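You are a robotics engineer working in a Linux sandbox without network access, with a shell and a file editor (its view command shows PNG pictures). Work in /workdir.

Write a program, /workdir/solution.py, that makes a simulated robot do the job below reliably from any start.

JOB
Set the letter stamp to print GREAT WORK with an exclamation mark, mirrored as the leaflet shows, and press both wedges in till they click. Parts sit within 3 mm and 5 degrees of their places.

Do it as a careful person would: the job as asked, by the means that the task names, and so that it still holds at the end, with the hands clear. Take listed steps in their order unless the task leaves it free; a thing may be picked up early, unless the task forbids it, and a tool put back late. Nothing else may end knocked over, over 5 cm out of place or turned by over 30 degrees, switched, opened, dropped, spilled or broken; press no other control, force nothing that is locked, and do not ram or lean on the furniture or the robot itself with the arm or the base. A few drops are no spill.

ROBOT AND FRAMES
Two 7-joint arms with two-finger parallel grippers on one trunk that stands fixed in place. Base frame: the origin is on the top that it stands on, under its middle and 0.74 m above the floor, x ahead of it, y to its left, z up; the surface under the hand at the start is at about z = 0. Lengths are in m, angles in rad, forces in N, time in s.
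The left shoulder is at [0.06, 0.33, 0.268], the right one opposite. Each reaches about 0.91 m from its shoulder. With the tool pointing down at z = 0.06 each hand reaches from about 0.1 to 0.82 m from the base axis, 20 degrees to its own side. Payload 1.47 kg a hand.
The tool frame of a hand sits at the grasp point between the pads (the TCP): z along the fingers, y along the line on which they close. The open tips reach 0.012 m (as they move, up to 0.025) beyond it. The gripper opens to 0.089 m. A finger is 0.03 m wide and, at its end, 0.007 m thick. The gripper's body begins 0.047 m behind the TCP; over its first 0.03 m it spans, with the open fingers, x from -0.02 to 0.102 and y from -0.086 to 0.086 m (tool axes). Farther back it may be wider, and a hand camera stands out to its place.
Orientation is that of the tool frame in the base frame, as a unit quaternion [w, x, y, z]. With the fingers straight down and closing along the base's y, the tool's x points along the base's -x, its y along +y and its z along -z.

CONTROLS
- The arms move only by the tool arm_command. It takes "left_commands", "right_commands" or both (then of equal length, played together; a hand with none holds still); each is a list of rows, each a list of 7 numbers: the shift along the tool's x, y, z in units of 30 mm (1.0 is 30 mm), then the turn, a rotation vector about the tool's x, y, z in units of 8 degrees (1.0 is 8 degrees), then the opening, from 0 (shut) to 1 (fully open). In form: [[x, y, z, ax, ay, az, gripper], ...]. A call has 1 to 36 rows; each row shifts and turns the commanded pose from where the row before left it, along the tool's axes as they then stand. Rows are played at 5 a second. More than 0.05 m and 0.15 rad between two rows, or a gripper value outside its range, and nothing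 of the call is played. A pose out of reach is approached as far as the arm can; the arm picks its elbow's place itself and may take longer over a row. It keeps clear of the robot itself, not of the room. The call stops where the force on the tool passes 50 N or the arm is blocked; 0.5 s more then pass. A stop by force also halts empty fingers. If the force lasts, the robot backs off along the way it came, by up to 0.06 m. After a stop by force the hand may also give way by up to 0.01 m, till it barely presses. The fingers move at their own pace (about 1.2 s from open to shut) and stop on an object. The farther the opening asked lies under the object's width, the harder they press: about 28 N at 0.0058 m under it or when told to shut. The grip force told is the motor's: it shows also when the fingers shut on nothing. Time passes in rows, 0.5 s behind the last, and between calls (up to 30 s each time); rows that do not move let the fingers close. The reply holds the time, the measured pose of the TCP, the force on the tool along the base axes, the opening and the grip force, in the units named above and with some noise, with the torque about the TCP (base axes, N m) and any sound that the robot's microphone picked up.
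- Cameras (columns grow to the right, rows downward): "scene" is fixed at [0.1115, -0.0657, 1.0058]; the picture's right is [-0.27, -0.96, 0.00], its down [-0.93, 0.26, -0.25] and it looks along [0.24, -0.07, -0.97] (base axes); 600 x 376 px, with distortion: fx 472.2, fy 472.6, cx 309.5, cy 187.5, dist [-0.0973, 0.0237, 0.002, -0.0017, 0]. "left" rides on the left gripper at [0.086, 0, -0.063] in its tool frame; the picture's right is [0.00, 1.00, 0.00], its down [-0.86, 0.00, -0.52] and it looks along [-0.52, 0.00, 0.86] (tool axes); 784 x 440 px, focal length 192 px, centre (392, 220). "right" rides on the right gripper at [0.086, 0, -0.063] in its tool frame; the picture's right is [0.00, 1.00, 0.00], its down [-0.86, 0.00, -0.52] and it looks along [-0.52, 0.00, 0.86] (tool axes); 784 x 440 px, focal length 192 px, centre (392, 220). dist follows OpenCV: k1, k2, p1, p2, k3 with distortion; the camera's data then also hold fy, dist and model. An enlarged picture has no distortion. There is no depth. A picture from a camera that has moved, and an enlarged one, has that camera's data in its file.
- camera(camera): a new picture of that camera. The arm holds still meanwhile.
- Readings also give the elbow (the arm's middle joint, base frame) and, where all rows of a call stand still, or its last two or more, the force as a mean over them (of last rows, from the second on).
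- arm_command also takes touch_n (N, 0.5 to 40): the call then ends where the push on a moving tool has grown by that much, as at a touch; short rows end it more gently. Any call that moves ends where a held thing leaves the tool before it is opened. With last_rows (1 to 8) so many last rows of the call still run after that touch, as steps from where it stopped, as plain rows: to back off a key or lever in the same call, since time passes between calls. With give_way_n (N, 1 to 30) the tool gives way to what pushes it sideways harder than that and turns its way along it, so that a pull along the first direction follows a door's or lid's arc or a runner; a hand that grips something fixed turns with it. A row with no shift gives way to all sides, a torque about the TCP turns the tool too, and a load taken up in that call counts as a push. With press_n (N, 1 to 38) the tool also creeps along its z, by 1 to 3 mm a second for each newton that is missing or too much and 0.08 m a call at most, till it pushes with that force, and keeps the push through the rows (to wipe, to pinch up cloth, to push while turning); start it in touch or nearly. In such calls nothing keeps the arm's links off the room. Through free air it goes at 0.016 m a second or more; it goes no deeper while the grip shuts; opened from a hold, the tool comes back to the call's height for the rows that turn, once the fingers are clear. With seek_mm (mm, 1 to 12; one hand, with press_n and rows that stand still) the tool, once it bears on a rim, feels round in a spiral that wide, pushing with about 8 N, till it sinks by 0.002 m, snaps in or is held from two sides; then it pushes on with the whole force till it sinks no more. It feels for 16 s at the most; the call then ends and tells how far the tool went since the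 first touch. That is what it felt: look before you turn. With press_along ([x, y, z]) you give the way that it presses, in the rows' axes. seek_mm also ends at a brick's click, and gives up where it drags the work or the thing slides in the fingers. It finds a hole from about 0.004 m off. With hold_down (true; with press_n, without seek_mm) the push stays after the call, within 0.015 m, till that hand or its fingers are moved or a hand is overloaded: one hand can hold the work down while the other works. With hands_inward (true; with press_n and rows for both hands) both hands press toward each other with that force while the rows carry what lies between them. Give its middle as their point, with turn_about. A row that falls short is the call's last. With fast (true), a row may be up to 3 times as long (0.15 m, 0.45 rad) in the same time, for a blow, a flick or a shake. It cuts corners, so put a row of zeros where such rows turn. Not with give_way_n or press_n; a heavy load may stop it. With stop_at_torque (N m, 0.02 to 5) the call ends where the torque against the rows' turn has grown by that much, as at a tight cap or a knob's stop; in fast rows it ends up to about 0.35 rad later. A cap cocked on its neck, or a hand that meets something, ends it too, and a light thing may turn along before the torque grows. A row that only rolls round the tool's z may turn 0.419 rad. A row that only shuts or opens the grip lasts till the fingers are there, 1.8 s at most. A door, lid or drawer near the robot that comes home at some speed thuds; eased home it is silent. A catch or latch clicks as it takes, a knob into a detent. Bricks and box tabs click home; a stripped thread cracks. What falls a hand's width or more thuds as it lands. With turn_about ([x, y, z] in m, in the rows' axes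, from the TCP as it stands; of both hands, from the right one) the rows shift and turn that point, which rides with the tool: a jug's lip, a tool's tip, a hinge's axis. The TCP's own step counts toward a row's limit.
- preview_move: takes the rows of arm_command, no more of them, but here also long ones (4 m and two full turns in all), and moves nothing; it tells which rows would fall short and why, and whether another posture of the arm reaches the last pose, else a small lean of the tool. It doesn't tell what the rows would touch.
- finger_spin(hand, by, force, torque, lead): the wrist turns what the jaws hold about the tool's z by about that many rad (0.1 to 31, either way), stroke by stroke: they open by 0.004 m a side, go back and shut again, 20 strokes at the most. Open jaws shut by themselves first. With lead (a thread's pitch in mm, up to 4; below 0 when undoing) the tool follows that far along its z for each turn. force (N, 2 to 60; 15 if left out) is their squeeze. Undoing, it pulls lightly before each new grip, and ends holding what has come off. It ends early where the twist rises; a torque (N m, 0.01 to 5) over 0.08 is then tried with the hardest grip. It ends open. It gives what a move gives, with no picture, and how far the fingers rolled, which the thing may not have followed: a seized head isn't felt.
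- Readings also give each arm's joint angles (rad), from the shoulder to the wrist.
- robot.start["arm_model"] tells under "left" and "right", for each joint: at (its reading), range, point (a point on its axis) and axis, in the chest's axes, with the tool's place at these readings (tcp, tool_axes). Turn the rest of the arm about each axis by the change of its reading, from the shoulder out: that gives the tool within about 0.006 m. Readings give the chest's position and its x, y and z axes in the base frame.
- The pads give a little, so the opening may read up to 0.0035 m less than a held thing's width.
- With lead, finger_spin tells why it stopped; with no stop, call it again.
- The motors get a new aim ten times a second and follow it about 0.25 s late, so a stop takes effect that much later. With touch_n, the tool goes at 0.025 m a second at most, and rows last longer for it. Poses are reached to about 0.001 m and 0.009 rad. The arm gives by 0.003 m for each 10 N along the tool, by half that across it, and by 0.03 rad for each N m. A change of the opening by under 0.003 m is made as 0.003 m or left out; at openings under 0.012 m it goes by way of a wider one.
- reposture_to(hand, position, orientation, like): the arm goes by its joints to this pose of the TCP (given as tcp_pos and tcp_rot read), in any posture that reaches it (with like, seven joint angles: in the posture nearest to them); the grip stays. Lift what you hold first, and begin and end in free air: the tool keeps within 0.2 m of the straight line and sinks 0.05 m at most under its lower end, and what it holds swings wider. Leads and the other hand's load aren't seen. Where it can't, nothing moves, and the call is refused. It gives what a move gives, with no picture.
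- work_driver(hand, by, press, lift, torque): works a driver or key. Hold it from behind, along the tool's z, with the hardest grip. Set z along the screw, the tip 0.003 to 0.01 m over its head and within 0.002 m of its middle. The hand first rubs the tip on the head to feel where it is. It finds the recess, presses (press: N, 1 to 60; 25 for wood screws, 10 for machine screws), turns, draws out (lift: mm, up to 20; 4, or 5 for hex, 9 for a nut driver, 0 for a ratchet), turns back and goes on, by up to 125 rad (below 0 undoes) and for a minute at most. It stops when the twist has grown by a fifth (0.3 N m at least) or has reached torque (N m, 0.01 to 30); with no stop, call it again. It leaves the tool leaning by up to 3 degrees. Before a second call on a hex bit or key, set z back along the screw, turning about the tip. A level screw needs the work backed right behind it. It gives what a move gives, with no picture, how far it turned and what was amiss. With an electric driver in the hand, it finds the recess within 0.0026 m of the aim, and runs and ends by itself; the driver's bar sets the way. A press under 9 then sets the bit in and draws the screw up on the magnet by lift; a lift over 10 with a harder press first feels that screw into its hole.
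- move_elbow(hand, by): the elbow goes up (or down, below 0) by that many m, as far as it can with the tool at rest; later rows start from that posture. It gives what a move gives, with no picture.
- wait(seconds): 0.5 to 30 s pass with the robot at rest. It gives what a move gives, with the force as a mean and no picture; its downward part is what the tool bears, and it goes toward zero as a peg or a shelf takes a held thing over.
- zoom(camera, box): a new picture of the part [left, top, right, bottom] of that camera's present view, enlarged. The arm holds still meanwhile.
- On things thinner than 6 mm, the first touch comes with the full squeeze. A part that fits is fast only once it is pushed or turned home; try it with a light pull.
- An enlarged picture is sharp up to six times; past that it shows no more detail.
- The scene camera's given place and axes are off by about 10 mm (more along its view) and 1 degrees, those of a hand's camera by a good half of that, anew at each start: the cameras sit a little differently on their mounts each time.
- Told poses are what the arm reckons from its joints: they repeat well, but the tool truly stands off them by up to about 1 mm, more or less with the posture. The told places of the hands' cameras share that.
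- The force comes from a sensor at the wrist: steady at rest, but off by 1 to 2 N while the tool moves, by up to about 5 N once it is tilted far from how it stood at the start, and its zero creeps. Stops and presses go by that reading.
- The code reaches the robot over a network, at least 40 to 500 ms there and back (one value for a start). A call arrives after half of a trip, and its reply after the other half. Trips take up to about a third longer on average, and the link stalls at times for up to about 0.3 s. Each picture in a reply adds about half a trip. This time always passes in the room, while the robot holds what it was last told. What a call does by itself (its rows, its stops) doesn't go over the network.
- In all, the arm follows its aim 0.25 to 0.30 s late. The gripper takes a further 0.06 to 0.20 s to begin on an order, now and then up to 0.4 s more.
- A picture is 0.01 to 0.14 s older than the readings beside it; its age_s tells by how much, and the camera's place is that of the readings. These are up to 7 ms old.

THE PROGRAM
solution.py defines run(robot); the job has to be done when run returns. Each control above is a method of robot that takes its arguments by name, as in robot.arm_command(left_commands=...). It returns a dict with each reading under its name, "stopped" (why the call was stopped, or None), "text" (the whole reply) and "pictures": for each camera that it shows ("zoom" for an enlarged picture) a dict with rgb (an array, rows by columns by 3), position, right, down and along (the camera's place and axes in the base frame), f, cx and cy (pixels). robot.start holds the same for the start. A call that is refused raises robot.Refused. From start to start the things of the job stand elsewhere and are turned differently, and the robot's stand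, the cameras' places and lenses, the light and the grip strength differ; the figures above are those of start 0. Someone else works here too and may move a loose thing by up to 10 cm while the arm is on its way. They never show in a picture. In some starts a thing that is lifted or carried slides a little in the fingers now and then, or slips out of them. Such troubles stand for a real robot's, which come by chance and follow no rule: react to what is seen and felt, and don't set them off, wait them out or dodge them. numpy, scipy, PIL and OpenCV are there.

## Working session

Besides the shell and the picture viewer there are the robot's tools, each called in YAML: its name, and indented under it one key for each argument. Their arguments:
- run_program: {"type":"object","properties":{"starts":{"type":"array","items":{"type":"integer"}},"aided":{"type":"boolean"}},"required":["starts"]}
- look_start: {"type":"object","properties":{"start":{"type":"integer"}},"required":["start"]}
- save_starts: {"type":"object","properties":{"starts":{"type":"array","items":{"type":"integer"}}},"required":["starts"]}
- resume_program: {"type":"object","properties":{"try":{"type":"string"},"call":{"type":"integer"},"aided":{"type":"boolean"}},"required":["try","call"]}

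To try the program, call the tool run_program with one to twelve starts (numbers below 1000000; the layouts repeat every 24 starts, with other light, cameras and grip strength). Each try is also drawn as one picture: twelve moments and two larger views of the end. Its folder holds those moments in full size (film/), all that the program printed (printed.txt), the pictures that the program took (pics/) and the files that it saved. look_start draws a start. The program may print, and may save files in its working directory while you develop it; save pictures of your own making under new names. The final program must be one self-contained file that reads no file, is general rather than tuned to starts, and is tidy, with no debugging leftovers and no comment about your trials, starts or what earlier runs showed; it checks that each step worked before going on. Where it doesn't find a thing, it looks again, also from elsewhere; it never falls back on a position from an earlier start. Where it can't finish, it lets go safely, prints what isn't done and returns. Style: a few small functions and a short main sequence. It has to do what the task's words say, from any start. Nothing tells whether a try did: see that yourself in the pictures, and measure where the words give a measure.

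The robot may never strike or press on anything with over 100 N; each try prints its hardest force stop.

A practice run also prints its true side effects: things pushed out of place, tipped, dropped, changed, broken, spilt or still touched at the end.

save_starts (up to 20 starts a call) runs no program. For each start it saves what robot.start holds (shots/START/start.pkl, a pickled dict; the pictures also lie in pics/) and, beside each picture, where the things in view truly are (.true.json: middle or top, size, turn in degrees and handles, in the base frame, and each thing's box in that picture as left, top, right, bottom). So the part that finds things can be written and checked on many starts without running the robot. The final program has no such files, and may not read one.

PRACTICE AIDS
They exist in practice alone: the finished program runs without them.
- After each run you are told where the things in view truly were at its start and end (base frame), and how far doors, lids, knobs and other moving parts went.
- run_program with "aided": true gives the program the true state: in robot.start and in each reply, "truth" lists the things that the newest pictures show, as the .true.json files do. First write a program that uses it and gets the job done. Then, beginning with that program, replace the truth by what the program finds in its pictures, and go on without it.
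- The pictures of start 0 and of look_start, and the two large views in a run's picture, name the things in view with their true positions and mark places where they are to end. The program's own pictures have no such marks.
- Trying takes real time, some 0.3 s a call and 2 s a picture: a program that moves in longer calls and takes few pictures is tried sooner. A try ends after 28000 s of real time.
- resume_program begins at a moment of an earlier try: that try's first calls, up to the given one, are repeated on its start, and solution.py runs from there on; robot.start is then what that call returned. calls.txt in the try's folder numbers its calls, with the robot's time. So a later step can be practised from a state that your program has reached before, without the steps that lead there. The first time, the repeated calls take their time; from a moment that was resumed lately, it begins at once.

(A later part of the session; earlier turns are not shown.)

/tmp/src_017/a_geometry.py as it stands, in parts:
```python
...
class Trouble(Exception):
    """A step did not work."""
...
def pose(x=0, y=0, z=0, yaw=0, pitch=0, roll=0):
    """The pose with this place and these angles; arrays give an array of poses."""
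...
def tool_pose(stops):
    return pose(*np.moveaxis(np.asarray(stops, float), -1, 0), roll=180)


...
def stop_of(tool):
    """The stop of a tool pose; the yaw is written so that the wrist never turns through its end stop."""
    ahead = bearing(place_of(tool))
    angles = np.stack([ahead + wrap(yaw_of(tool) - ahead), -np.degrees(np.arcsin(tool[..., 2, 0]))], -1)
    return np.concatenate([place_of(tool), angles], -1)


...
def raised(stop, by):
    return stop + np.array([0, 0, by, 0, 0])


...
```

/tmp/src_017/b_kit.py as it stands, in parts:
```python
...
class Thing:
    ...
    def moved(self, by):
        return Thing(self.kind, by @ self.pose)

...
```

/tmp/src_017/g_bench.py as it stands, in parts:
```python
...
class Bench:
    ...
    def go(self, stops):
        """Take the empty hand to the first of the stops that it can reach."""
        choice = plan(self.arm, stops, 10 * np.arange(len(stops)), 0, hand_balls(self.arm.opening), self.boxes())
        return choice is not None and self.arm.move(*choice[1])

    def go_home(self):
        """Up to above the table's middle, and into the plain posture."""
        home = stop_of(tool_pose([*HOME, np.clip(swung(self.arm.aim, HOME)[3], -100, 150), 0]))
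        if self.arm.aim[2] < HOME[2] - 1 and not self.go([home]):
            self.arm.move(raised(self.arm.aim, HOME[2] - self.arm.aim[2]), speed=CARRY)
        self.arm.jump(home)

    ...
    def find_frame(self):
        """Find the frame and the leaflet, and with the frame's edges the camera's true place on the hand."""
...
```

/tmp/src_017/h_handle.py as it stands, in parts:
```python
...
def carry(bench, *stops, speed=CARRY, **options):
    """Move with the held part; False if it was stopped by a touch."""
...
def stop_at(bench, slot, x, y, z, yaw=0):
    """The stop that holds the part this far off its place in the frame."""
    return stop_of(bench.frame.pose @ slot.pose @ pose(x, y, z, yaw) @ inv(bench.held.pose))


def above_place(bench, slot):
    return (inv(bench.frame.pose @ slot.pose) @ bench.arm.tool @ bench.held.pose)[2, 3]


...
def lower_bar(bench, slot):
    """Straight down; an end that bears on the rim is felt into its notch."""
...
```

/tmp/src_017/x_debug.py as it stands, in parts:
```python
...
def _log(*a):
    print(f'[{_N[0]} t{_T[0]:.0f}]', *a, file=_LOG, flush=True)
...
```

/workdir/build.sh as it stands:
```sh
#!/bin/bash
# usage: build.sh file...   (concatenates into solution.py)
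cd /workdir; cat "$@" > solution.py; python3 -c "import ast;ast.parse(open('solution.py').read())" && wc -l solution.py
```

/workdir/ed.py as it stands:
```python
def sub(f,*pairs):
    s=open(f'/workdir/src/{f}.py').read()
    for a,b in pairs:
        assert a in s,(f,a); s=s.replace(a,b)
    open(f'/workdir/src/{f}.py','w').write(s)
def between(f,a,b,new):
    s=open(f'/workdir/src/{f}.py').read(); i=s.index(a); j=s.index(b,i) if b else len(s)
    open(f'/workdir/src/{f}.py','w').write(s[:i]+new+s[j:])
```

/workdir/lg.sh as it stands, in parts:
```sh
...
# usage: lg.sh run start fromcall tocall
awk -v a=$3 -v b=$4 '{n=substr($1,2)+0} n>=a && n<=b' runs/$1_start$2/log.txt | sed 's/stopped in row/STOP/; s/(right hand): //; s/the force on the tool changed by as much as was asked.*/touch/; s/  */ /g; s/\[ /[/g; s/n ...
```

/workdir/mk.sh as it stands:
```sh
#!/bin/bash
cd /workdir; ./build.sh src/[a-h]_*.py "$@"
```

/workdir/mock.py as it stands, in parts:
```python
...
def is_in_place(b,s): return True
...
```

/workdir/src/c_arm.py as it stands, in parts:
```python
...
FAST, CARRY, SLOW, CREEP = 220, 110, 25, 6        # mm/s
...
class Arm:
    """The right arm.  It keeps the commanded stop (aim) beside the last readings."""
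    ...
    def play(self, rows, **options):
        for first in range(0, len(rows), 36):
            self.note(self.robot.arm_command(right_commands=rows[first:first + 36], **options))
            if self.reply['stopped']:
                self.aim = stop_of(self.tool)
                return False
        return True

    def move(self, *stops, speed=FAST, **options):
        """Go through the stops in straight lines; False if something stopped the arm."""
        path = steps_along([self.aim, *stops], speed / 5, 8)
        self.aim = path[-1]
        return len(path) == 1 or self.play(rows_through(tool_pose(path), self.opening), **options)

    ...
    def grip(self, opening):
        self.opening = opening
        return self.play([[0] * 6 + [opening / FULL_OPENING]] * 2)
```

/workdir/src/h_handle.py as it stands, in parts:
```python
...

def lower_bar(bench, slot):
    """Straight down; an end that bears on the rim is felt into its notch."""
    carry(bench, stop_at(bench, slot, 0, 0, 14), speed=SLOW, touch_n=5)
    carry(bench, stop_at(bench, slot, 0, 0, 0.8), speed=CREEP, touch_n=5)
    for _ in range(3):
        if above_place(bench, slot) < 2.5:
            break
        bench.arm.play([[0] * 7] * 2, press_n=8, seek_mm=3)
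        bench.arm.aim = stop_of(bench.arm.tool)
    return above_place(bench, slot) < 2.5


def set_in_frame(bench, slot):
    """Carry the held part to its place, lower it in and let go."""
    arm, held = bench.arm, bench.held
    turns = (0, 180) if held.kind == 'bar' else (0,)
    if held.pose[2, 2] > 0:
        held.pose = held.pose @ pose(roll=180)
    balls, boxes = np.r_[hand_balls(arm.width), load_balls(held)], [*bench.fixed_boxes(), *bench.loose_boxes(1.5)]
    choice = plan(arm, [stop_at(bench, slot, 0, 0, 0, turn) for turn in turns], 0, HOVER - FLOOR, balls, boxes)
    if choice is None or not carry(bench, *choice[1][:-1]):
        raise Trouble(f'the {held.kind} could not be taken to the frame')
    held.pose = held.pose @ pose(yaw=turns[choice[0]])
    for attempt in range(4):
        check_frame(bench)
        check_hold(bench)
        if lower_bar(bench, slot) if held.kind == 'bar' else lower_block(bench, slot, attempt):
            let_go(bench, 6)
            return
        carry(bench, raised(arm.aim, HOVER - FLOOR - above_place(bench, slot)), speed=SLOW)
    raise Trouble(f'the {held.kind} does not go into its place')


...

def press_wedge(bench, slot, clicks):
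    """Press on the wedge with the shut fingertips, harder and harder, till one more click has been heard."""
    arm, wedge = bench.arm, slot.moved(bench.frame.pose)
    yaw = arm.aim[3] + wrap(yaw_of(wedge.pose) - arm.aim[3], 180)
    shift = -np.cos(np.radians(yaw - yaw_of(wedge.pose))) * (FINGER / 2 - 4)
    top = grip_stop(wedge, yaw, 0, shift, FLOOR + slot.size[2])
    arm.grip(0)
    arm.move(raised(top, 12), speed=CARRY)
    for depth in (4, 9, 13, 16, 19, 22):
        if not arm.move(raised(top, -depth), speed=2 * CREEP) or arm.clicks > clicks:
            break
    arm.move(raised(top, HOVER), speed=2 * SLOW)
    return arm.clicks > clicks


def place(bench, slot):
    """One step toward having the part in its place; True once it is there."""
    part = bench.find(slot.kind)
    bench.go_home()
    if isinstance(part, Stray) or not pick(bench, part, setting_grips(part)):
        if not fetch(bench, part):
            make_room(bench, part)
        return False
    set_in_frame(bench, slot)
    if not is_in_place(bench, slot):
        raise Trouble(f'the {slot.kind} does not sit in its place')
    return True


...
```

```bash
cd /workdir && for d in runs/01[1-6]_start* runs/020_start*; do [ -f $d/log.txt ] || continue; awk -v d=$d '/>> set_in_frame bar/{on=1} />> is_in_place|TROUBLE/{on=0} on && /arm_/ && (/touch_n/||/seek/) {print d, $0}' $d/log.txt; done | sed 's/runs\///; s/stopped in row/STOP/; s/(right hand): //; s/the force on the tool changed by as much as was asked.*/touch/; s/  */ /g; s/\[ /[/g; s/_start/ /' | grep -v "arm_ [3-6] {'touch_n': 5}" | cut -c1-175
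```

```text
011 0 [69 t107] arm_ 12 {'touch_n': 5} [335.3 -108.4 52.8 90.49 1.62] w16.0 F [-0.1 0. -0.2] M [0.08 -0.04 0. ] STOP 5 touch
011 0 [71 t114] arm_ 2 {'press_n': 8, 'seek_mm': 2} [335.5 -110.6 44.9 91.26 5.93] w16.0 F [0. 0.5 0.3] M [0.01 -0.01 0.01] STOP 2 it sank and bears again, or is held from two
011 0 [76 t120] arm_ 12 {'touch_n': 5} [334.5 -107.7 52.2 90.15 2.27] w16.0 F [-0.4 0.4 0.8] M [0.09 -0.02 0.02] STOP 4 touch
011 0 [78 t127] arm_ 2 {'press_n': 8, 'seek_mm': 2} [333.6 -109. 44. 90.01 -1.05] w16.0 F [-0.3 -0.1 0.4] M [-0.12 -0.02 -0.01] STOP 2 it sank and bears again, or is held from
011 0 [83 t133] arm_ 12 {'touch_n': 5} [335.2 -108.7 50.5 90.04 4.62] w16.0 F [-0.1 0. 0.8] M [0.2 -0.05 -0.03] STOP 5 touch
011 0 [85 t138] arm_ 2 {'press_n': 8, 'seek_mm': 2} [334.6 -109.9 37.8 89.99 3.89] w16.0 F [0.1 -0.1 -0.3] M [-0.01 0. -0.01] STOP 2 it sank and bears again, or is held from t
011 1 [69 t95] arm_ 11 {'touch_n': 5} [285.4 -159.9 40.9 90.16 0.65] w16.1 F [0.4 0.2 -0.5] M [-0.04 0.06 0.02] 
012 10 [79 t136] arm_ 12 {'touch_n': 5} [285.6 -59.9 41.5 -89.84 0.65] w15.8 F [0. 0. -1.] M [0.02 -0.03 -0.01] 
012 11 [59 t92] arm_ 11 {'touch_n': 5} [334.9 -258.8 49.7 -90.32 1.3 ] w16.0 F [-0.3 -0.3 0.8] M [0.07 0.02 0.02] STOP 6 touch
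012 11 [61 t100] arm_ 2 {'press_n': 8, 'seek_mm': 3} [334.8 -260. 38.8 -90.16 -0.41] w16.0 F [1.4 0.6 -0.4] M [-0.04 -0.03 0.09] STOP 2 it sank and bears again, or is held fro
012 2 [58 t98] arm_ 11 {'touch_n': 5} [334.9 -110. 39.5 -89.59 0.73] w16.0 F [-0.3 -0.1 -0.9] M [0.01 -0.03 -0.02] 
012 3 [65 t108] arm_ 12 {'touch_n': 5} [285.2 -59.5 39.9 90.32 0.32] w15.9 F [-0.3 -0.3 -0.8] M [0.06 -0.05 0. ] 
012 4 [78 t117] arm_ 12 {'touch_n': 5} [335.8 -112.5 49.5 -90.16 1.38] w15.9 F [-0.2 -0.2 0.8] M [0.1 0.02 -0.01] STOP 6 touch
012 4 [80 t125] arm_ 2 {'press_n': 8, 'seek_mm': 3} [335.3 -113.3 38.8 -89.84 -1.05] w15.9 F [0.1 0.9 -1. ] M [0.08 -0.01 0.01] STOP 2 it sank and bears again, or is held from
012 5 [58 t119] arm_ 12 {'touch_n': 5} [334.7 -310.9 41.3 -90.16 0.73] w16.0 F [0.2 -0.1 -0.6] M [0.01 0.02 0.01] 
012 6 [64 t118] arm_ 11 {'touch_n': 5} [335.1 -209.3 52. -89.68 0.65] w15.8 F [-1.7 -0.1 0.9] M [-0.12 -0.02 -0.09] STOP 4 touch
012 6 [66 t122] arm_ 2 {'press_n': 8, 'seek_mm': 3} [335.1 -209.4 39.6 -89.68 1.05] w15.8 F [-0.6 -0.5 -0.7] M [0. 0. -0.01] STOP 2 it sank and bears again, or is held from tw
012 7 [59 t100] arm_ 11 {'touch_n': 5} [285.3 -55.8 39.4 89.68 0.33] w16.0 F [0.1 0.2 -1. ] M [-0.03 0. -0.01] 
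012 8 [79 t135] arm_ 12 {'touch_n': 5} [285.7 -59.4 51.2 90.16 0.24] w16.0 F [-0.2 0. 1.1] M [-0.1 0.06 -0.02] STOP 6 touch
012 8 [81 t140] arm_ 2 {'press_n': 8, 'seek_mm': 3} [284.9 -59.3 39.1 90.33 -0.97] w16.0 F [0.7 0.2 -0.6] M [0.05 -0.02 -0.05] STOP 2 it sank and bears again, or is held from 
012 9 [61 t124] arm_ 11 {'touch_n': 5} [334.5 -106.9 41.3 90.16 0.89] w16.0 F [0.3 -0.1 0.5] M [0.03 0.03 -0.01] STOP 11 touch
013 0 [632 t492] arm_ 11 {'touch_n': 5} [334.3 -112. 40.5 -89.68 0.73] w16.0 F [-0.3 -0.1 0.6] M [-0.11 -0.03 0. ] 
014 1 [113 t179] arm_ 12 {'touch_n': 5} [285.2 -162.4 50.6 90.16 0.73] w16.1 F [-0.1 0.1 0. ] M [-0.07 -0.02 0. ] STOP 5 touch
014 1 [115 t184] arm_ 2 {'press_n': 8, 'seek_mm': 3} [285. -161.9 45. 89.92 3.65] w16.1 F [0. 0.4 0.5] M [0.06 0.05 0.03] STOP 2 it sank and bears again, or is held from two s
014 1 [116 t190] arm_ 2 {'press_n': 8, 'seek_mm': 3} [284.7 -159.9 38.4 90.08 -0.4 ] w16.1 F [0.7 0.1 -0.4] M [-0.04 0.03 -0.02] STOP 2 it sank and bears again, or is held fro
014 2 [111 t183] arm_ 11 {'touch_n': 5} [334.8 -108.9 41.4 89.84 0.16] w16.0 F [-0.2 -0.2 -0.8] M [0.03 -0.03 0. ] 
014 3 [117 t198] arm_ 11 {'touch_n': 5} [285.1 -59.7 49.2 -90. 1.22] w15.9 F [-0.3 -0.1 -0.4] M [0.08 -0.03 0. ] STOP 7 touch
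014 3 [119 t206] arm_ 2 {'press_n': 8, 'seek_mm': 3} [285.1 -59.4 38.3 -89.84 -0.65] w15.9 F [-0.5 0. 0.4] M [0.17 -0.05 0.01] STOP 2 it sank and bears again, or is held from 
014 4 [110 t170] arm_ 11 {'touch_n': 5} [335.4 -110.2 41.5 90.32 -0.16] w15.9 F [0.2 -0.4 -0.7] M [0.05 0.01 -0.02] 
015 26 [140 t235] arm_ 12 {'touch_n': 5} [334.7 -111.6 40.9 -89.92 0.73] w16.0 F [0.1 0. -0.4] M [-0.02 0.02 -0.01] 
015 31 [118 t209] arm_ 11 {'touch_n': 5} [285.1 -61.3 40.3 -90. 0.97] w15.9 F [0.2 -0.2 0.4] M [-0.04 0.04 0. ] 
016 24 [76 t120] arm_ 12 {'touch_n': 5} [335.2 -110.1 39.8 -90.16 0.97] w16.0 F [-0.7 -0.1 2.3] M [-0.17 0.03 -0.02] 
016 25 [60 t100] arm_ 11 {'touch_n': 5} [284.9 -159.9 41.5 89.84 0.89] w15.9 F [-0.2 0.3 -1. ] M [-0.01 -0.03 0.01] 
016 27 [57 t100] arm_ 11 {'touch_n': 5} [285. -59.8 50.8 89.84 0.08] w15.9 F [0. 0.5 0.3] M [-0.13 0.01 -0.01] STOP 5 touch
016 27 [59 t104] arm_ 2 {'press_n': 8, 'seek_mm': 3} [284.9 -58.8 44. 90.16 1.54] w15.9 F [-0.1 2.2 -0.8] M [-0.03 0. -0.03] STOP 2 it sank and bears again, or is held from tw
016 27 [60 t114] arm_ 2 {'press_n': 8, 'seek_mm': 3} [285. -59.5 38. 90.97 0.57] w15.9 F [-0.2 0. 1.1] M [-0.19 0.01 -0.07] STOP 2 it sank and bears again, or is held from two
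016 28 [95 t148] arm_ 11 {'touch_n': 5} [335.4 -107.5 40.6 90.4 0.57] w16.0 F [-0.2 0.1 0.5] M [0.07 0.03 -0.01] 
016 29 [57 t108] arm_ 11 {'touch_n': 5} [335.8 -309.3 40.7 -90. 0.57] w15.9 F [-0.2 0.6 1.8] M [-0.19 0.05 -0.04] 
016 30 [58 t99] arm_ 12 {'touch_n': 5} [335. -211.1 41.1 -89.84 0.73] w16.0 F [0.3 0. -0.9] M [-0.01 0.04 -0.01] 
016 32 [74 t124] arm_ 11 {'touch_n': 5} [286.1 -63.3 51.3 90. 0.73] w16.0 F [0. 0.1 -0.1] M [0.04 -0.02 0. ] STOP 5 touch
016 32 [76 t129] arm_ 2 {'press_n': 8, 'seek_mm': 3} [286.4 -63. 40.5 91.06 -5.19] w16.0 F [-0.1 -0.4 0.6] M [-0.05 0.02 0. ] STOP 2 it sank and bears again, or is held from t
016 32 [145 t243] arm_ 12 {'touch_n': 5} [284.6 -59.2 42.1 -90. 0.89] w16.0 F [0.4 -0.4 -0.4] M [0.05 0.06 0.01] 
016 33 [57 t94] arm_ 12 {'touch_n': 5} [335.3 -109.7 51.8 90. 0.08] w16.0 F [-0.6 0.1 0.2] M [0. 0. 0.04] STOP 5 touch
016 33 [59 t98] arm_ 2 {'press_n': 8, 'seek_mm': 3} [334.9 -109.2 45.8 90.16 2.75] w16.0 F [-0.8 -0.4 1.8] M [0.06 0.05 0.03] STOP 2 it sank and bears again, or is held from t
016 33 [60 t103] arm_ 2 {'press_n': 8, 'seek_mm': 3} [334.9 -109.6 39.6 90. -1.38] w16.0 F [-0.3 0.1 -0.3] M [0. -0.04 0. ] STOP 2 it sank and bears again, or is held from two
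016 34 [57 t92] arm_ 11 {'touch_n': 5} [285.1 -58.5 50.6 -90. 1.46] w16.0 F [-0.1 -0.2 0.2] M [0.03 -0.04 -0.01] STOP 6 touch
016 34 [59 t100] arm_ 2 {'press_n': 8, 'seek_mm': 3} [284.9 -59.9 39.6 -89.84 -0.73] w16.0 F [-0.7 -0.4 1.7] M [-0.15 -0.02 -0.04] STOP 2 it sank and bears again, or is held f
016 35 [57 t94] arm_ 11 {'touch_n': 5} [335.2 -259.3 51.2 89.59 0.24] w16.0 F [0.1 -0.2 -1. ] M [-0.01 0.02 -0.01] STOP 6 touch
016 35 [59 t98] arm_ 2 {'press_n': 8, 'seek_mm': 3} [335. -260.5 45.3 89.68 -3.16] w16.0 F [-1.2 -0.5 2.7] M [0.3 0.06 0.1 ] STOP 2 it sank and bears again, or is held from tw
016 35 [60 t104] arm_ 2 {'press_n': 8, 'seek_mm': 3} [334.7 -260.7 38.9 90.16 0.65] w16.0 F [-0.5 -0.4 0.1] M [0.09 0.01 0.03] STOP 2 it sank and bears again, or is held from 
020 13 [57 t111] arm_ 12 {'touch_n': 5} [284.8 -359.9 51. 90.32 0.81] w16.0 F [0.4 -0.4 0. ] M [-0.04 0.04 -0.02] STOP 6 touch
020 13 [59 t131] arm_ 2 {'press_n': 8, 'seek_mm': 3} [279.4 -358.9 39.1 94.46 0.42] w16.0 F [8. -1.5 7.2] M [0.15 -0.07 -0.22] 
020 13 [567 t1138] arm_ 11 {'touch_n': 5} [279.2 -359.8 40.6 94.13 0.49] w16.0 F [2.5 0.1 0.1] M [0.05 0.06 -0.14] 
020 37 [57 t108] arm_ 12 {'touch_n': 5} [284.9 -357.6 41.8 90. 0.32] w16.0 F [0.6 -0.2 -0.1] M [0.01 -0.03 0.06] 
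020 61 [57 t90] arm_ 12 {'touch_n': 5} [285.1 -363.7 41.6 -90.32 0.57] w15.9 F [0.2 -0.2 -0.7] M [0.03 0.01 0.01] 
```

```bash
cd /workdir && cat > src/x_near.py <<'E'


def run(robot):
    np.set_printoptions(precision=2, suppress=True, linewidth=200)
    arm = Arm(robot)
    def show(tag):
        text = [l for l in arm.reply['text'].split('\n') if not l.startswith(('left', 'right', 'chest', 't:'))]
        print(tag, stop_of(arm.tool).round(1), np.array(arm.reply['right_contact_force']), arm.reply['stopped'], text)
    arm.opening = 0
    show('start')
    arm.play([[0] * 7] * 2, press_n=8); show('press')
    arm.aim = stop_of(arm.tool)
    arm.grip(24); show('open')
    arm.move(raised(arm.aim, 50), speed=CARRY); show('up')
E
./mk.sh src/x_near.py
```

```text
1436 solution.py
```

resume_program:
  try: "020_start13"
  call: 58

```text
start 13: the program ran to its end; ended at 117 s after 3 calls; force stops 0; side effects: none; picture: runs/021_start13/film.png
truly, at the start (base frame, m): line bar middle [0.393, -0.491, 0.007], turned -114.0 degrees; letter g block middle [0.239, -0.68, 0.014], turned 77.0 degrees; letter r block middle [0.217, -0.192, 0.014], turned -177.0 degrees; letter e block middle [0.264, -0.568, 0.014], turned -113.0 degrees; letter a block middle [0.309, -0.572, 0.014], turned -9.0 degrees; letter t block middle [0.369, -0.256, 0.014], turned 57.0 degrees; letter w block middle [0.289, -0.157, 0.014], turned -143.0 degrees; letter o block middle [0.447, -0.14, 0.014], turned -26.0 degrees; letter r block middle [0.364, -0.609, 0.014], turned 135.0 degrees; letter k block middle [0.293, -0.675, 0.014], turned 149.0 degrees; exclamation mark block middle [0.117, -0.496, 0.014], turned -47.0 degrees; locking wedge middle [0.103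, -0.581, 0.007], turned 9.0 degrees; wooden grip middle [0.395, 0.055, 0.048], turned -90.0 degrees; yellow ink roller middle [0.32, 0.055, 0.01], turned -90.0 degrees; knurled nut middle [0.415, 0.135, 0.006], turned -90.0 degrees; green ink roller middle [0.35, 0.12, 0.01], turned -90.0 degrees
truly, at the end (base frame, m): line bar middle [0.285, -0.36, 0.019], turned 90.0 degrees; letter g block middle [0.239, -0.68, 0.014], turned 77.0 degrees; letter r block middle [0.217, -0.192, 0.014], turned -177.0 degrees; letter e block middle [0.264, -0.568, 0.014], turned -113.0 degrees; letter a block middle [0.309, -0.572, 0.014], turned -9.0 degrees; letter t block middle [0.369, -0.256, 0.014], turned 57.0 degrees; letter w block middle [0.289, -0.157, 0.014], turned -143.0 degrees; letter o block middle [0.447, -0.14, 0.014], turned -26.0 degrees; letter r block middle [0.364, -0.609, 0.014], turned 135.0 degrees; letter k block middle [0.293, -0.675, 0.014], turned 149.0 degrees; exclamation mark block middle [0.117, -0.496, 0.014], turned -47.0 degrees; locking wedge middle [0.116, -0.093, 0.007], turned -165.0 degrees; locking wedge middle [0.103, -0.581, 0.007], turned 9.0 degrees; letter frame middle [0.285, -0.36, 0.012], turned -90.0 degrees; letter stamp leaflet middle [0.56, -0.388, 0.133], turned -90.0 degrees; yellow ink roller middle [0.32, 0.055, 0.01], turned -90.0 degrees
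start [ 284.9 -359.4   51.    90.2    0.2] [ 2.2  1.5 -1. ] None []
press [ 284.7 -359.4   45.9   90.2    0.2] [2.4 1.2 0. ] None []
open [ 284.5 -359.5   45.6   90.6    0.2] [ 0.3 -0.3  0.1] None []
up [ 284.3 -359.4   95.6   90.6    0.2] [ 0.4 -0.4  0. ] None []
```

```bash
cd /workdir && python3 - <<'E'
from ed import *
between('h_handle','def lower_bar','def set_in_frame','''def lower_bar(bench, slot):
    """Straight down, and on past a mere scrape; an end that bears on the rim is felt into its notch."""
    arm = bench.arm
    carry(bench, stop_at(bench, slot, 0, 0, 14), speed=SLOW, touch_n=5)
    carry(bench, stop_at(bench, slot, 0, 0, 0.8), speed=CREEP, touch_n=5)
    for feel in (False, True) * 3:
        height = above_place(bench, slot)
        if height < 2.5:
            break
        if feel:
            arm.play([[0] * 7] * 2, press_n=8, seek_mm=3)
            arm.aim = stop_of(arm.tool)
        else:
            carry(bench, raised(arm.aim, 0.8 - height), speed=CREEP, touch_n=5)
    return above_place(bench, slot) < 2.5


''')
sub('h_handle',('''def press_wedge(''','''def check_seat(bench, slot):
    """Make sure that the part sits in its place; in doubt, see first whether the frame has shifted."""
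    viewpoint = bench.arm.aim
    if not is_in_place(bench, slot):
        bench.go_home()
        bench.find_frame()
        if not (bench.go([viewpoint]) and is_in_place(bench, slot)):
            raise Trouble(f'the {slot.kind} does not sit in its place')


def press_wedge('''),('''    if not is_in_place(bench, slot):
        raise Trouble(f'the {slot.kind} does not sit in its place')
    return True
''','''    check_seat(bench, slot)
    return True
'''))
E
for s in 37 61; do awk '/>> set_in_frame (O|K|wedge)/{on=1} />> install/{on=0} on' runs/020_start$s/log.txt | grep -v "plan\|repo\|told" | sed 's/stopped in row/STOP/; s/(right hand): //; s/the force on the tool changed by as much as was asked.*/touch/; s/  */ /g; s/\[ /[/g; s/moved \[[^]]*\]//' | cut -c1-150 | head -42; done
```

```text
[208 t344] >> set_in_frame O
[210 t349] arm_ 15 [263.6 -377.4 89.9 89.84 0. ] w24.0 F [-0.2 0. 0.3] M [0. -0.02 0. ] 
[211 t349] best_fit frame 1 [284.67 -359.83 10.93 -90.03 0. 0. ]  q0.70 TRUE letter frame [285. -360. 12.] yaw -90.0 tilt 0
[212 t349] best_fit O 1 [263.68 -382.42 62.33 -90.18 0.6 -0.17]  q0.87 TRUE letter o block [264. -384. 64.] yaw -90.0 tilt 0
[213 t352] arm_ 6 {'touch_n': 6} [262.5 -374.6 66.5 89.84 0.73] w24.0 F [-0.3 -0.1 0.3] M [0.02 -0.02 0.01] 
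[214 t354] arm_ 7 {'touch_n': 4} [263.1 -375. 63.6 89.84 0.73] w24.0 F [1.6 0. 1.1] M [0.01 -0.12 0. ] STOP 6 touch
[215 t355] arm_ 2 [263. -375. 63.6 89.84 0.65] w24.0 F [2.1 0. 1.4] M [0. -0.13 0. ] 
[216 t356] arm_ 3 [262.9 -374.1 63.7 90.32 0.49] w24.0 F [-0.4 0.2 0.1] M [-0.03 -0.06 0. ] 
[217 t358] arm_ 6 {'touch_n': 8} [264.1 -374.1 54. 90.32 0.49] w24.0 F [2.2 0.3 1.3] M [-0.01 -0.14 0. ] 
[218 t360] arm_ 3 {'touch_n': 5} [264. -376. 53.9 90.32 0.41] w24.0 F [2.9 1.5 0.2] M [0. -0.15 -0.01] 
[219 t362] arm_ 2 [263.2 -377.1 54. 90.32 0.41] w32.0 F [-0.4 0. 0.3] M [-0.01 -0.03 0.01] 
[220 t363] arm_ 3 [262.8 -377.1 103.5 90.32 0.49] w32.0 F [-0.2 0.1 0.1] M [-0.03 -0.02 0.01] 
[220 t363] >> is_in_place O
[221 t363] best_fit O 3 [263.45 -381.85 24.46 -89.95 0.7 -0.06]  q0.87 TRUE letter o block [264. -382. 26.] yaw -90.0 tilt 0
[255 t425] >> set_in_frame K
[257 t429] arm_ 18 [263.3 -332.4 91.2 -89.84 0.08] w24.0 F [-0.4 0. 0. ] M [-0.01 -0.07 0.01] 
[258 t429] best_fit frame 1 [284.8 -360.17 10.89 -89.95 0. 0. ]  q0.81 TRUE letter frame [285. -360. 12.] yaw -90.0 tilt 0
[259 t429] best_fit K 1 [263.34 -337.26 62.69 -89.89 -0.47 -0.29]  q0.88 TRUE letter k block [263. -336. 64.] yaw -90.0 tilt 0
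[260 t432] arm_ 6 {'touch_n': 6} [262.4 -331. 67.4 -90.16 0.49] w24.0 F [-0.4 0.2 0.3] M [-0.04 -0.03 0.01] 
[261 t434] arm_ 7 {'touch_n': 4} [263.4 -331.2 63.9 -90. 0.49] w24.0 F [0.4 0.1 0.6] M [-0.03 -0.1 0.02] STOP 6 touch
[262 t436] arm_ 2 [262.9 -331.3 64.6 -90. 0.49] w24.0 F [1.8 0.6 1.6] M [-0.04 -0.14 0.04] 
[263 t437] arm_ 3 [263.7 -331.4 65.3 -90. 0.57] w24.0 F [-0.3 0.1 0.3] M [-0.01 -0.05 0. ] 
[264 t439] arm_ 6 {'touch_n': 8} [264. -331.9 56. -90. 0.49] w24.0 F [2.5 0.3 1.4] M [-0.02 -0.1 0.01] 
[265 t441] arm_ 3 {'touch_n': 5} [264. -333.7 56.1 -90. 0.49] w24.0 F [3.2 1. -0.2] M [-0.01 -0.16 0. ] 
[266 t442] arm_ 2 [262.9 -333.6 56.3 -90. 0.41] w32.0 F [-0.3 0.1 0.5] M [-0.03 -0.02 -0.01] 
[267 t444] arm_ 3 [262.9 -334. 106.4 -90. 0.49] w32.0 F [-0.4 0.2 0.2] M [-0.04 -0.05 0. ] 
[267 t444] >> is_in_place K
[268 t444] best_fit K 3 [263.86 -337.57 23.79 -90.51 0.61 1.02]  q0.69 TRUE letter k block [264. -338. 26.] yaw -90.0 tilt 0
[335 t557] >> set_in_frame wedge
[337 t562] arm_ 18 [305.7 -295.6 90.4 -90.08 0.24] w23.6 F [-0.3 0. 0.4] M [-0.01 -0.03 -0.01] 
[338 t562] best_fit frame 1 [284.58 -360. 10.9 -89.94 0. 0. ]  q0.93 TRUE letter frame [285. -360. 12.] yaw -90.0 tilt 0
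[339 t562] best_fit wedge 1 [305.23 -304.09 60.89 -90.22 0.33 0.13]  q0.73 TRUE locking wedge [306. -303. 62.] yaw 90.0 tilt 0
[340 t564] arm_ 6 {'touch_n': 6} [307.2 -296.1 66.5 -90.24 -0.24] w23.6 F [-0.2 0.2 0.4] M [-0.03 -0.01 0.01] 
[341 t566] arm_ 7 {'touch_n': 4} [307.8 -295.9 64.3 -90.24 -0.32] w23.6 F [-0.5 0.1 0.8] M [-0.01 -0.04 0.01] STOP 5 touch
[342 t568] arm_ 2 [307.9 -295.9 64.3 -90.24 -0.32] w23.6 F [-0.4 0.2 0.7] M [-0.02 -0.04 0.01] 
[343 t569] arm_ 3 [304.5 -296.5 65.3 -89.68 -0.16] w23.6 F [1.4 0.4 0.5] M [-0.03 -0.08 0.01] 
[344 t571] arm_ 6 {'touch_n': 8} [304.9 -296.6 54.7 -89.6 -0.24] w23.6 F [1.7 -0.2 0.5] M [-0.02 -0.08 0.02] 
[345 t573] arm_ 2 [304.9 -296.6 54.6 -89.6 -0.24] w31.6 F [-0.3 0.2 0.6] M [-0.03 -0.03 0. ] 
[346 t574] arm_ 3 [304.7 -296.1 105. -89.68 -0. ] w31.6 F [-0.2 0.2 0.3] M [-0.04 -0.03 0.01] 
[346 t574] >> is_in_place wedge
[347 t574] best_fit wedge 3 [304.39 -304.07 23.83 -90.52 3.03 -0.28]  q0.60 TRUE locking wedge [305. -304. 25.] yaw 90.0 tilt 0
[347 t574] >> press_wedge wedge
[208 t292] >> set_in_frame O
[210 t296] arm_ 15 [264.2 -377.7 90.2 90.32 0.16] w24.1 F [0.3 0.3 0.2] M [-0.04 0.03 0. ] 
[211 t296] best_fit frame 1 [284.7 -360.08 10.9 -89.68 0. 0. ]  q0.81 TRUE letter frame [285. -360. 12.] yaw -90.0 tilt 0
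[212 t296] best_fit O 1 [263.69 -382.87 62.9 -89.63 0.47 -0.17]  q0.85 TRUE letter o block [264. -384. 64.] yaw -90.0 tilt 0
[213 t298] arm_ 6 {'touch_n': 6} [262.6 -375.1 65.9 90.32 0.57] w24.1 F [0.2 0.1 0.5] M [-0.02 0.03 -0.01] 
[214 t300] arm_ 7 {'touch_n': 4} [263.8 -375.8 62.5 90.32 0.49] w24.1 F [1.6 0.3 0.7] M [-0.01 -0.07 -0.01] STOP 7 touch
[215 t301] arm_ 2 [263.2 -375.1 62.9 90.32 0.65] w24.1 F [1.2 -0.7 1.1] M [-0.02 -0.08 0. ] 
[216 t302] arm_ 3 [264.5 -375.1 63.6 90.41 0.89] w24.1 F [-0.1 0.1 0.3] M [-0.01 -0.03 0.01] 
[217 t304] arm_ 6 {'touch_n': 8} [264.1 -375.1 54. 90.32 0.89] w24.1 F [2.9 0.3 0.9] M [-0.01 -0.04 -0.01] 
[218 t305] arm_ 3 {'touch_n': 5} [264.1 -376.9 53.8 90.32 0.73] w24.1 F [3.3 3.7 0.1] M [0.13 -0.03 -0.07] 
[219 t307] arm_ 2 [264.1 -376.9 53.6 90.32 0.57] w31.8 F [0.1 0.2 0.4] M [-0.01 0.05 -0.01] 
[220 t308] arm_ 3 [263. -377.5 104.2 90.32 0.73] w31.8 F [0. 0.2 0.2] M [-0.02 0. -0.01] 
[220 t308] >> is_in_place O
[221 t308] best_fit O 3 [264.15 -382.17 24.55 -89.37 0.53 -0.03]  q0.82 TRUE letter o block [264. -383. 26.] yaw -89.0 tilt 0
[255 t361] >> set_in_frame K
[257 t366] arm_ 18 [264.3 -332.7 90.3 -90. -0. ] w24.1 F [0.3 0.3 0.2] M [-0.04 0.04 0. ] 
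[258 t366] best_fit frame 1 [285.12 -360.37 10.68 -89.85 0. 0. ]  q0.76 TRUE letter frame [285. -360. 12.] yaw -90.0 tilt 0
[259 t366] best_fit K 1 [264.58 -338.48 61.92 -90.03 -0.18 0.11]  q0.81 TRUE letter k block [264. -337. 64.] yaw -90.0 tilt 0
[260 t368] arm_ 6 {'touch_n': 6} [262.4 -331.1 67.2 -89.68 0.16] w24.1 F [0.3 0.2 0.4] M [-0.02 0.05 0.01] 
[261 t370] arm_ 7 {'touch_n': 4} [263.5 -331.1 63.1 -89.68 0.08] w24.1 F [1.1 0.7 1.1] M [0. 0. 0.] STOP 7 touch
[262 t371] arm_ 2 [263.1 -330.9 63.8 -89.68 -0. ] w24.1 F [2.6 -0.3 1.5] M [-0.01 -0.07 0. ] 
[263 t372] arm_ 4 [264.1 -331.2 64.7 -90.16 0.57] w24.1 F [-0.1 0.1 0.3] M [-0.03 -0.01 -0.01] 
[264 t374] arm_ 6 {'touch_n': 8} [264.1 -330.9 54.8 -90.16 0.41] w24.1 F [3.1 -0.5 1.1] M [-0.05 -0.1 0.05] 
[265 t375] arm_ 3 {'touch_n': 5} [264.2 -332.4 55. -90.16 0.49] w24.1 F [3.1 1.2 -0.2] M [0.02 -0.07 0.03] 
[266 t376] arm_ 2 [263.3 -333.2 54.8 -90.16 0.49] w31.8 F [0. 0.2 0.3] M [-0.03 -0.01 0. ] 
[267 t378] arm_ 3 [262.6 -333.3 105. -90.16 0.49] w31.8 F [0. 0.1 0.2] M [0. 0. -0.01] 
[267 t378] >> is_in_place K
[268 t378] best_fit K 3 [264.39 -337.3 23.74 -90.25 0.48 -0.14]  q0.67 TRUE letter k block [264. -337. 26.] yaw -90.0 tilt 0
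[333 t473] >> set_in_frame wedge
[335 t477] arm_ 18 [305.5 -295.9 90.2 -89.68 0.16] w23.7 F [0. 0.1 0.3] M [0. 0. -0.01] 
[336 t477] best_fit frame 1 [285.36 -360.44 11.14 -89.81 0. 0. ]  q0.91 TRUE letter frame [285. -360. 12.] yaw -90.0 tilt 0
[337 t477] best_fit wedge 1 [305.71 -304.38 61.1 -89.59 0.65 0.31]  q0.68 TRUE locking wedge [306. -303. 61.] yaw 90.0 tilt 1
[338 t479] arm_ 6 {'touch_n': 6} [307. -296.2 66.1 -89.68 -0.49] w23.7 F [-0.2 0.2 0.2] M [-0.02 -0.03 0. ] 
[339 t480] arm_ 7 {'touch_n': 4} [307.5 -296.1 64.3 -89.68 -0.49] w23.7 F [-0.3 0.5 0.8] M [-0.04 -0.03 0. ] STOP 5 touch
[340 t482] arm_ 2 [307.5 -296.1 64.3 -89.68 -0.49] w23.7 F [-0.3 0.4 0.5] M [-0.03 -0.02 0. ] 
[341 t483] arm_ 3 [304.5 -296.2 65.2 -90.16 -0.49] w23.7 F [0. 0.1 0.3] M [0. -0.04 0.01] 
[342 t484] arm_ 6 {'touch_n': 8} [305.3 -296.9 54.6 -90.16 -0.57] w23.7 F [0. -0.3 0.4] M [-0.03 -0.02 0.02] 
[343 t486] arm_ 2 [305.2 -296.9 54.5 -90.16 -0.57] w31.4 F [-0.2 0.2 0.3] M [-0.02 -0.04 0.01] 
[344 t487] arm_ 3 [305. -296.7 104.8 -90.16 -0.49] w31.4 F [-0.5 0.3 0.1] M [-0.02 -0.07 -0.01] 
[344 t487] >> is_in_place wedge
[345 t487] best_fit wedge 3 [306.12 -304.04 23.54 -89.72 0.98 0.05]  q0.38 TRUE locking wedge [305. -304. 25.] yaw 91.0 tilt 0
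[345 t487] >> press_wedge wedge
```

```bash
cd /workdir && cat > src/x_inject.py <<'E'


_done = set()
_take0, _set0, _install0 = take, set_in_frame, install
def take(bench, part, stop, widths):
    if part.kind == 'bar' and 'bar' not in _done and abs(stop[4]) < 1:
        _done.add('bar'); by = pose(*(part.pose[:3, 0] * (45 if _SEED[0] % 2 else -40)))
        _log('INJECT off-centre grip')
        return _take0(bench, part.moved(by), stop_of(by @ tool_pose(stop)), widths)
    return _take0(bench, part, stop, widths)
def set_in_frame(bench, slot):
    _set0(bench, slot)
    if slot.kind in ('bar', 'R'):
        _log('INJECT stale frame'); bench.frame.pose = bench.frame.pose @ pose(2, 5, 0, 4)
def install(bench, slot):
    if len(bench.seated) >= 4: raise Trouble('enough')
    _install0(bench, slot)
E
./mk.sh src/x_debug.py src/x_inject.py
```

```text
1538 solution.py
```

run_program:
  starts: [33,34,37]
  aided: true

```text
start 33: the program ran to its end; ended at 329 s after 207 calls; force stops 0; side effects: none; picture: runs/022_start33/film.png
truly, at the start (base frame, m): line bar middle [0.133, -0.098, 0.007], turned 20.0 degrees; letter g block middle [0.268, -0.278, 0.014], turned 88.0 degrees; letter r block middle [0.424, 0.019, 0.014], turned -69.0 degrees; letter e block middle [0.34, -0.29, 0.014], turned 19.0 degrees; letter a block middle [0.452, -0.288, 0.014], turned -96.0 degrees; letter t block middle [0.367, 0.08, 0.014], turned -68.0 degrees; letter w block middle [0.386, -0.384, 0.014], turned 10.0 degrees; letter o block middle [0.103, 0.104, 0.014], turned -56.0 degrees; letter r block middle [0.253, -0.185, 0.014], turned -30.0 degrees; letter k block middle [0.169, -0.236, 0.014], turned 143.0 degrees; exclamation mark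 block middle [0.459, 0.179, 0.014], turned 2.0 degrees; locking wedge middle [0.232, -0.009, 0.007], turned 154.0 degrees; locking wedge middle [0.47, -0.352, 0.007], turned 155.0 degrees; letter frame middle [0.335, -0.11, 0.012], turned -90.0 degrees; letter stamp leaflet middle [0.617, -0.08, 0.133], turned -88.0 degrees; light switch rocker middle [0.736, -0.5, 0.453], turned to 7.0 degrees (shut -7.0, open 7.0)
truly, at the end (base frame, m): line bar middle [0.335, -0.11, 0.019], turned -90.0 degrees; letter g block middle [0.356, -0.159, 0.026], turned -91.0 degrees; letter r block middle [0.424, 0.019, 0.014], turned -69.0 degrees; letter e block middle [0.356, -0.115, 0.026], turned -90.0 degrees; letter a block middle [0.452, -0.288, 0.014], turned -96.0 degrees; letter t block middle [0.367, 0.08, 0.014], turned -68.0 degrees; letter w block middle [0.386, -0.384, 0.014], turned 10.0 degrees; letter o block middle [0.103, 0.104, 0.014], turned -56.0 degrees; letter r block middle [0.356, -0.136, 0.026], turned -90.0 degrees; letter k block middle [0.169, -0.236, 0.014], turned 143.0 degrees; exclamation mark block middle [0.459, 0.179, 0.014], turned 2.0 degrees; locking wedge middle [0.232, -0.009, 0.007], turned 154.0 degrees; locking wedge middle [0.47, -0.352, 0.007], turned 155.0 degrees; letter frame middle [0.335, -0.11, 0.012], turned -90.0 degrees; letter stamp leaflet middle [0.617, -0.08, 0.133], turned -88.0 degrees; roller frame middle [0.34, 0.53, 0.068], turned -90.0 degrees
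truly, parts that move: light switch rocker turns from -7 (shut) to 7 (open) degrees: 7 at the start, 7 to 7 on the way, 7 at the end
Trying again: the bar sits too far off in the fingers.
Stopped: enough. Not set: A, T, W, O, R, K, !, wedge, wedge.
calls 207 t 329.2 real 659

start 34: the program ran to its end; ended at 675 s after 341 calls; force stops 1, the hardest at 50 N; side effects: none; picture: runs/022_start34/film.png
truly, at the start (base frame, m): line bar middle [0.414, 0.182, 0.007], turned 95.0 degrees; letter g block middle [0.503, -0.367, 0.014], turned -160.0 degrees; letter r block middle [0.116, -0.049, 0.014], turned 34.0 degrees; letter e block middle [0.345, -0.201, 0.014], turned 63.0 degrees; letter a block middle [0.18, -0.16, 0.014], turned 20.0 degrees; letter t block middle [0.361, 0.21, 0.014], turned 4.0 degrees; letter w block middle [0.143, -0.207, 0.014], turned 166.0 degrees; letter o block middle [0.173, 0.145, 0.014], turned 56.0 degrees; letter r block middle [0.24, -0.207, 0.014], turned -174.0 degrees; letter k block middle [0.297, -0.353, 0.014], turned -178.0 degrees; exclamation mark block middle [0.184, -0.102, 0.014], turned -174.0 degrees; locking wedge middle [0.257, 0.088, 0.007], turned -95.0 degrees; locking wedge middle [0.432, 0.035, 0.007], turned -167.0 degrees; letter stamp leaflet middle [0.567, -0.078, 0.133], turned -89.0 degrees; letter frame middle [0.285, -0.06, 0.012], turned -90.0 degrees
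truly, at the end (base frame, m): line bar middle [0.285, -0.06, 0.019], turned -90.0 degrees; letter g block middle [0.305, -0.109, 0.026], turned -90.0 degrees; letter r block middle [0.116, -0.049, 0.014], turned 34.0 degrees; letter e block middle [0.306, -0.067, 0.026], turned -90.0 degrees; letter a block middle [0.18, -0.16, 0.014], turned 20.0 degrees; letter t block middle [0.361, 0.21, 0.014], turned 4.0 degrees; letter w block middle [0.143, -0.207, 0.014], turned 166.0 degrees; letter o block middle [0.173, 0.145, 0.014], turned 56.0 degrees; letter r block middle [0.305, -0.087, 0.026], turned -90.0 degrees; letter k block middle [0.297, -0.353, 0.014], turned -178.0 degrees; exclamation mark block middle [0.184, -0.102, 0.014], turned -174.0 degrees; locking wedge middle [0.257, 0.088, 0.007], turned -95.0 degrees; locking wedge middle [0.432, 0.035, 0.007], turned -167.0 degrees; letter frame middle [0.285, -0.06, 0.012], turned -90.0 degrees; letter stamp leaflet middle [0.567, -0.078, 0.133], turned -89.0 degrees; roller frame middle [0.29, 0.58, 0.068], turned -90.0 degrees
Trying again: the bar sits too far off in the fingers.
Trying again: the bar lies otherwise than expected.
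Trying again: the bar does not go into its place.
Trying again: the bar sits too far off in the fingers.
Trying again: the frame is not where it was.
Stopped: enough. Not set: A, T, W, O, R, K, !, wedge, wedge.
calls 341 t 675.2 real 1708

start 37: the program ran to its end; ended at 447 s after 247 calls; force stops 0; side effects: none; picture: runs/022_start37/film.png
truly, at the start (base frame, m): line bar middle [0.392, -0.491, 0.007], turned -114.0 degrees; letter g block middle [0.239, -0.68, 0.014], turned 77.0 degrees; letter r block middle [0.217, -0.192, 0.014], turned -177.0 degrees; letter e block middle [0.264, -0.568, 0.014], turned -113.0 degrees; letter a block middle [0.309, -0.572, 0.014], turned -9.0 degrees; letter t block middle [0.369, -0.256, 0.014], turned 57.0 degrees; letter w block middle [0.289, -0.158, 0.014], turned -143.0 degrees; letter o block middle [0.447, -0.14, 0.014], turned -27.0 degrees; letter r block middle [0.364, -0.609, 0.014], turned 135.0 degrees; letter k block middle [0.293, -0.675, 0.014], turned 149.0 degrees; exclamation mark block middle [0.117, -0.496, 0.014], turned -47.0 degrees; locking wedge middle [0.103, -0.581, 0.007], turned 9.0 degrees; wooden grip middle [0.395, 0.055, 0.048], turned -90.0 degrees; yellow ink roller middle [0.32, 0.055, 0.01], turned -90.0 degrees; knurled nut middle [0.415, 0.135, 0.006], turned -90.0 degrees; green ink roller middle [0.35, 0.12, 0.01], turned -90.0 degrees
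truly, at the end (base frame, m): line bar middle [0.285, -0.36, 0.019], turned 90.0 degrees; letter g block middle [0.305, -0.409, 0.026], turned -90.0 degrees; letter r block middle [0.306, -0.387, 0.026], turned -90.0 degrees; letter e block middle [0.305, -0.366, 0.026], turned -90.0 degrees; letter a block middle [0.31, -0.573, 0.014], turned -8.0 degrees; letter t block middle [0.369, -0.256, 0.014], turned 57.0 degrees; letter w block middle [0.289, -0.158, 0.014], turned -143.0 degrees; letter o block middle [0.447, -0.14, 0.014], turned -27.0 degrees; letter r block middle [0.364, -0.609, 0.014], turned 135.0 degrees; letter k block middle [0.293, -0.675, 0.014], turned 149.0 degrees; exclamation mark block middle [0.117, -0.496, 0.014], turned -47.0 degrees; locking wedge middle [0.116, -0.093, 0.007], turned -165.0 degrees; locking wedge middle [0.103, -0.581, 0.007], turned 9.0 degrees; wooden grip middle [0.395, 0.055, 0.048], turned -90.0 degrees; yellow ink roller middle [0.32, 0.055, 0.01], turned -90.0 degrees; letter frame middle [0.285, -0.36, 0.012], turned -90.0 degrees
Trying again: the bar sits too far off in the fingers.
Trying again: the fingers did not get hold of the E.
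Trying again: the frame is not where it was.
Stopped: enough. Not set: A, T, W, O, R, K, !, wedge, wedge.
calls 247 t 446.6 real 918
```

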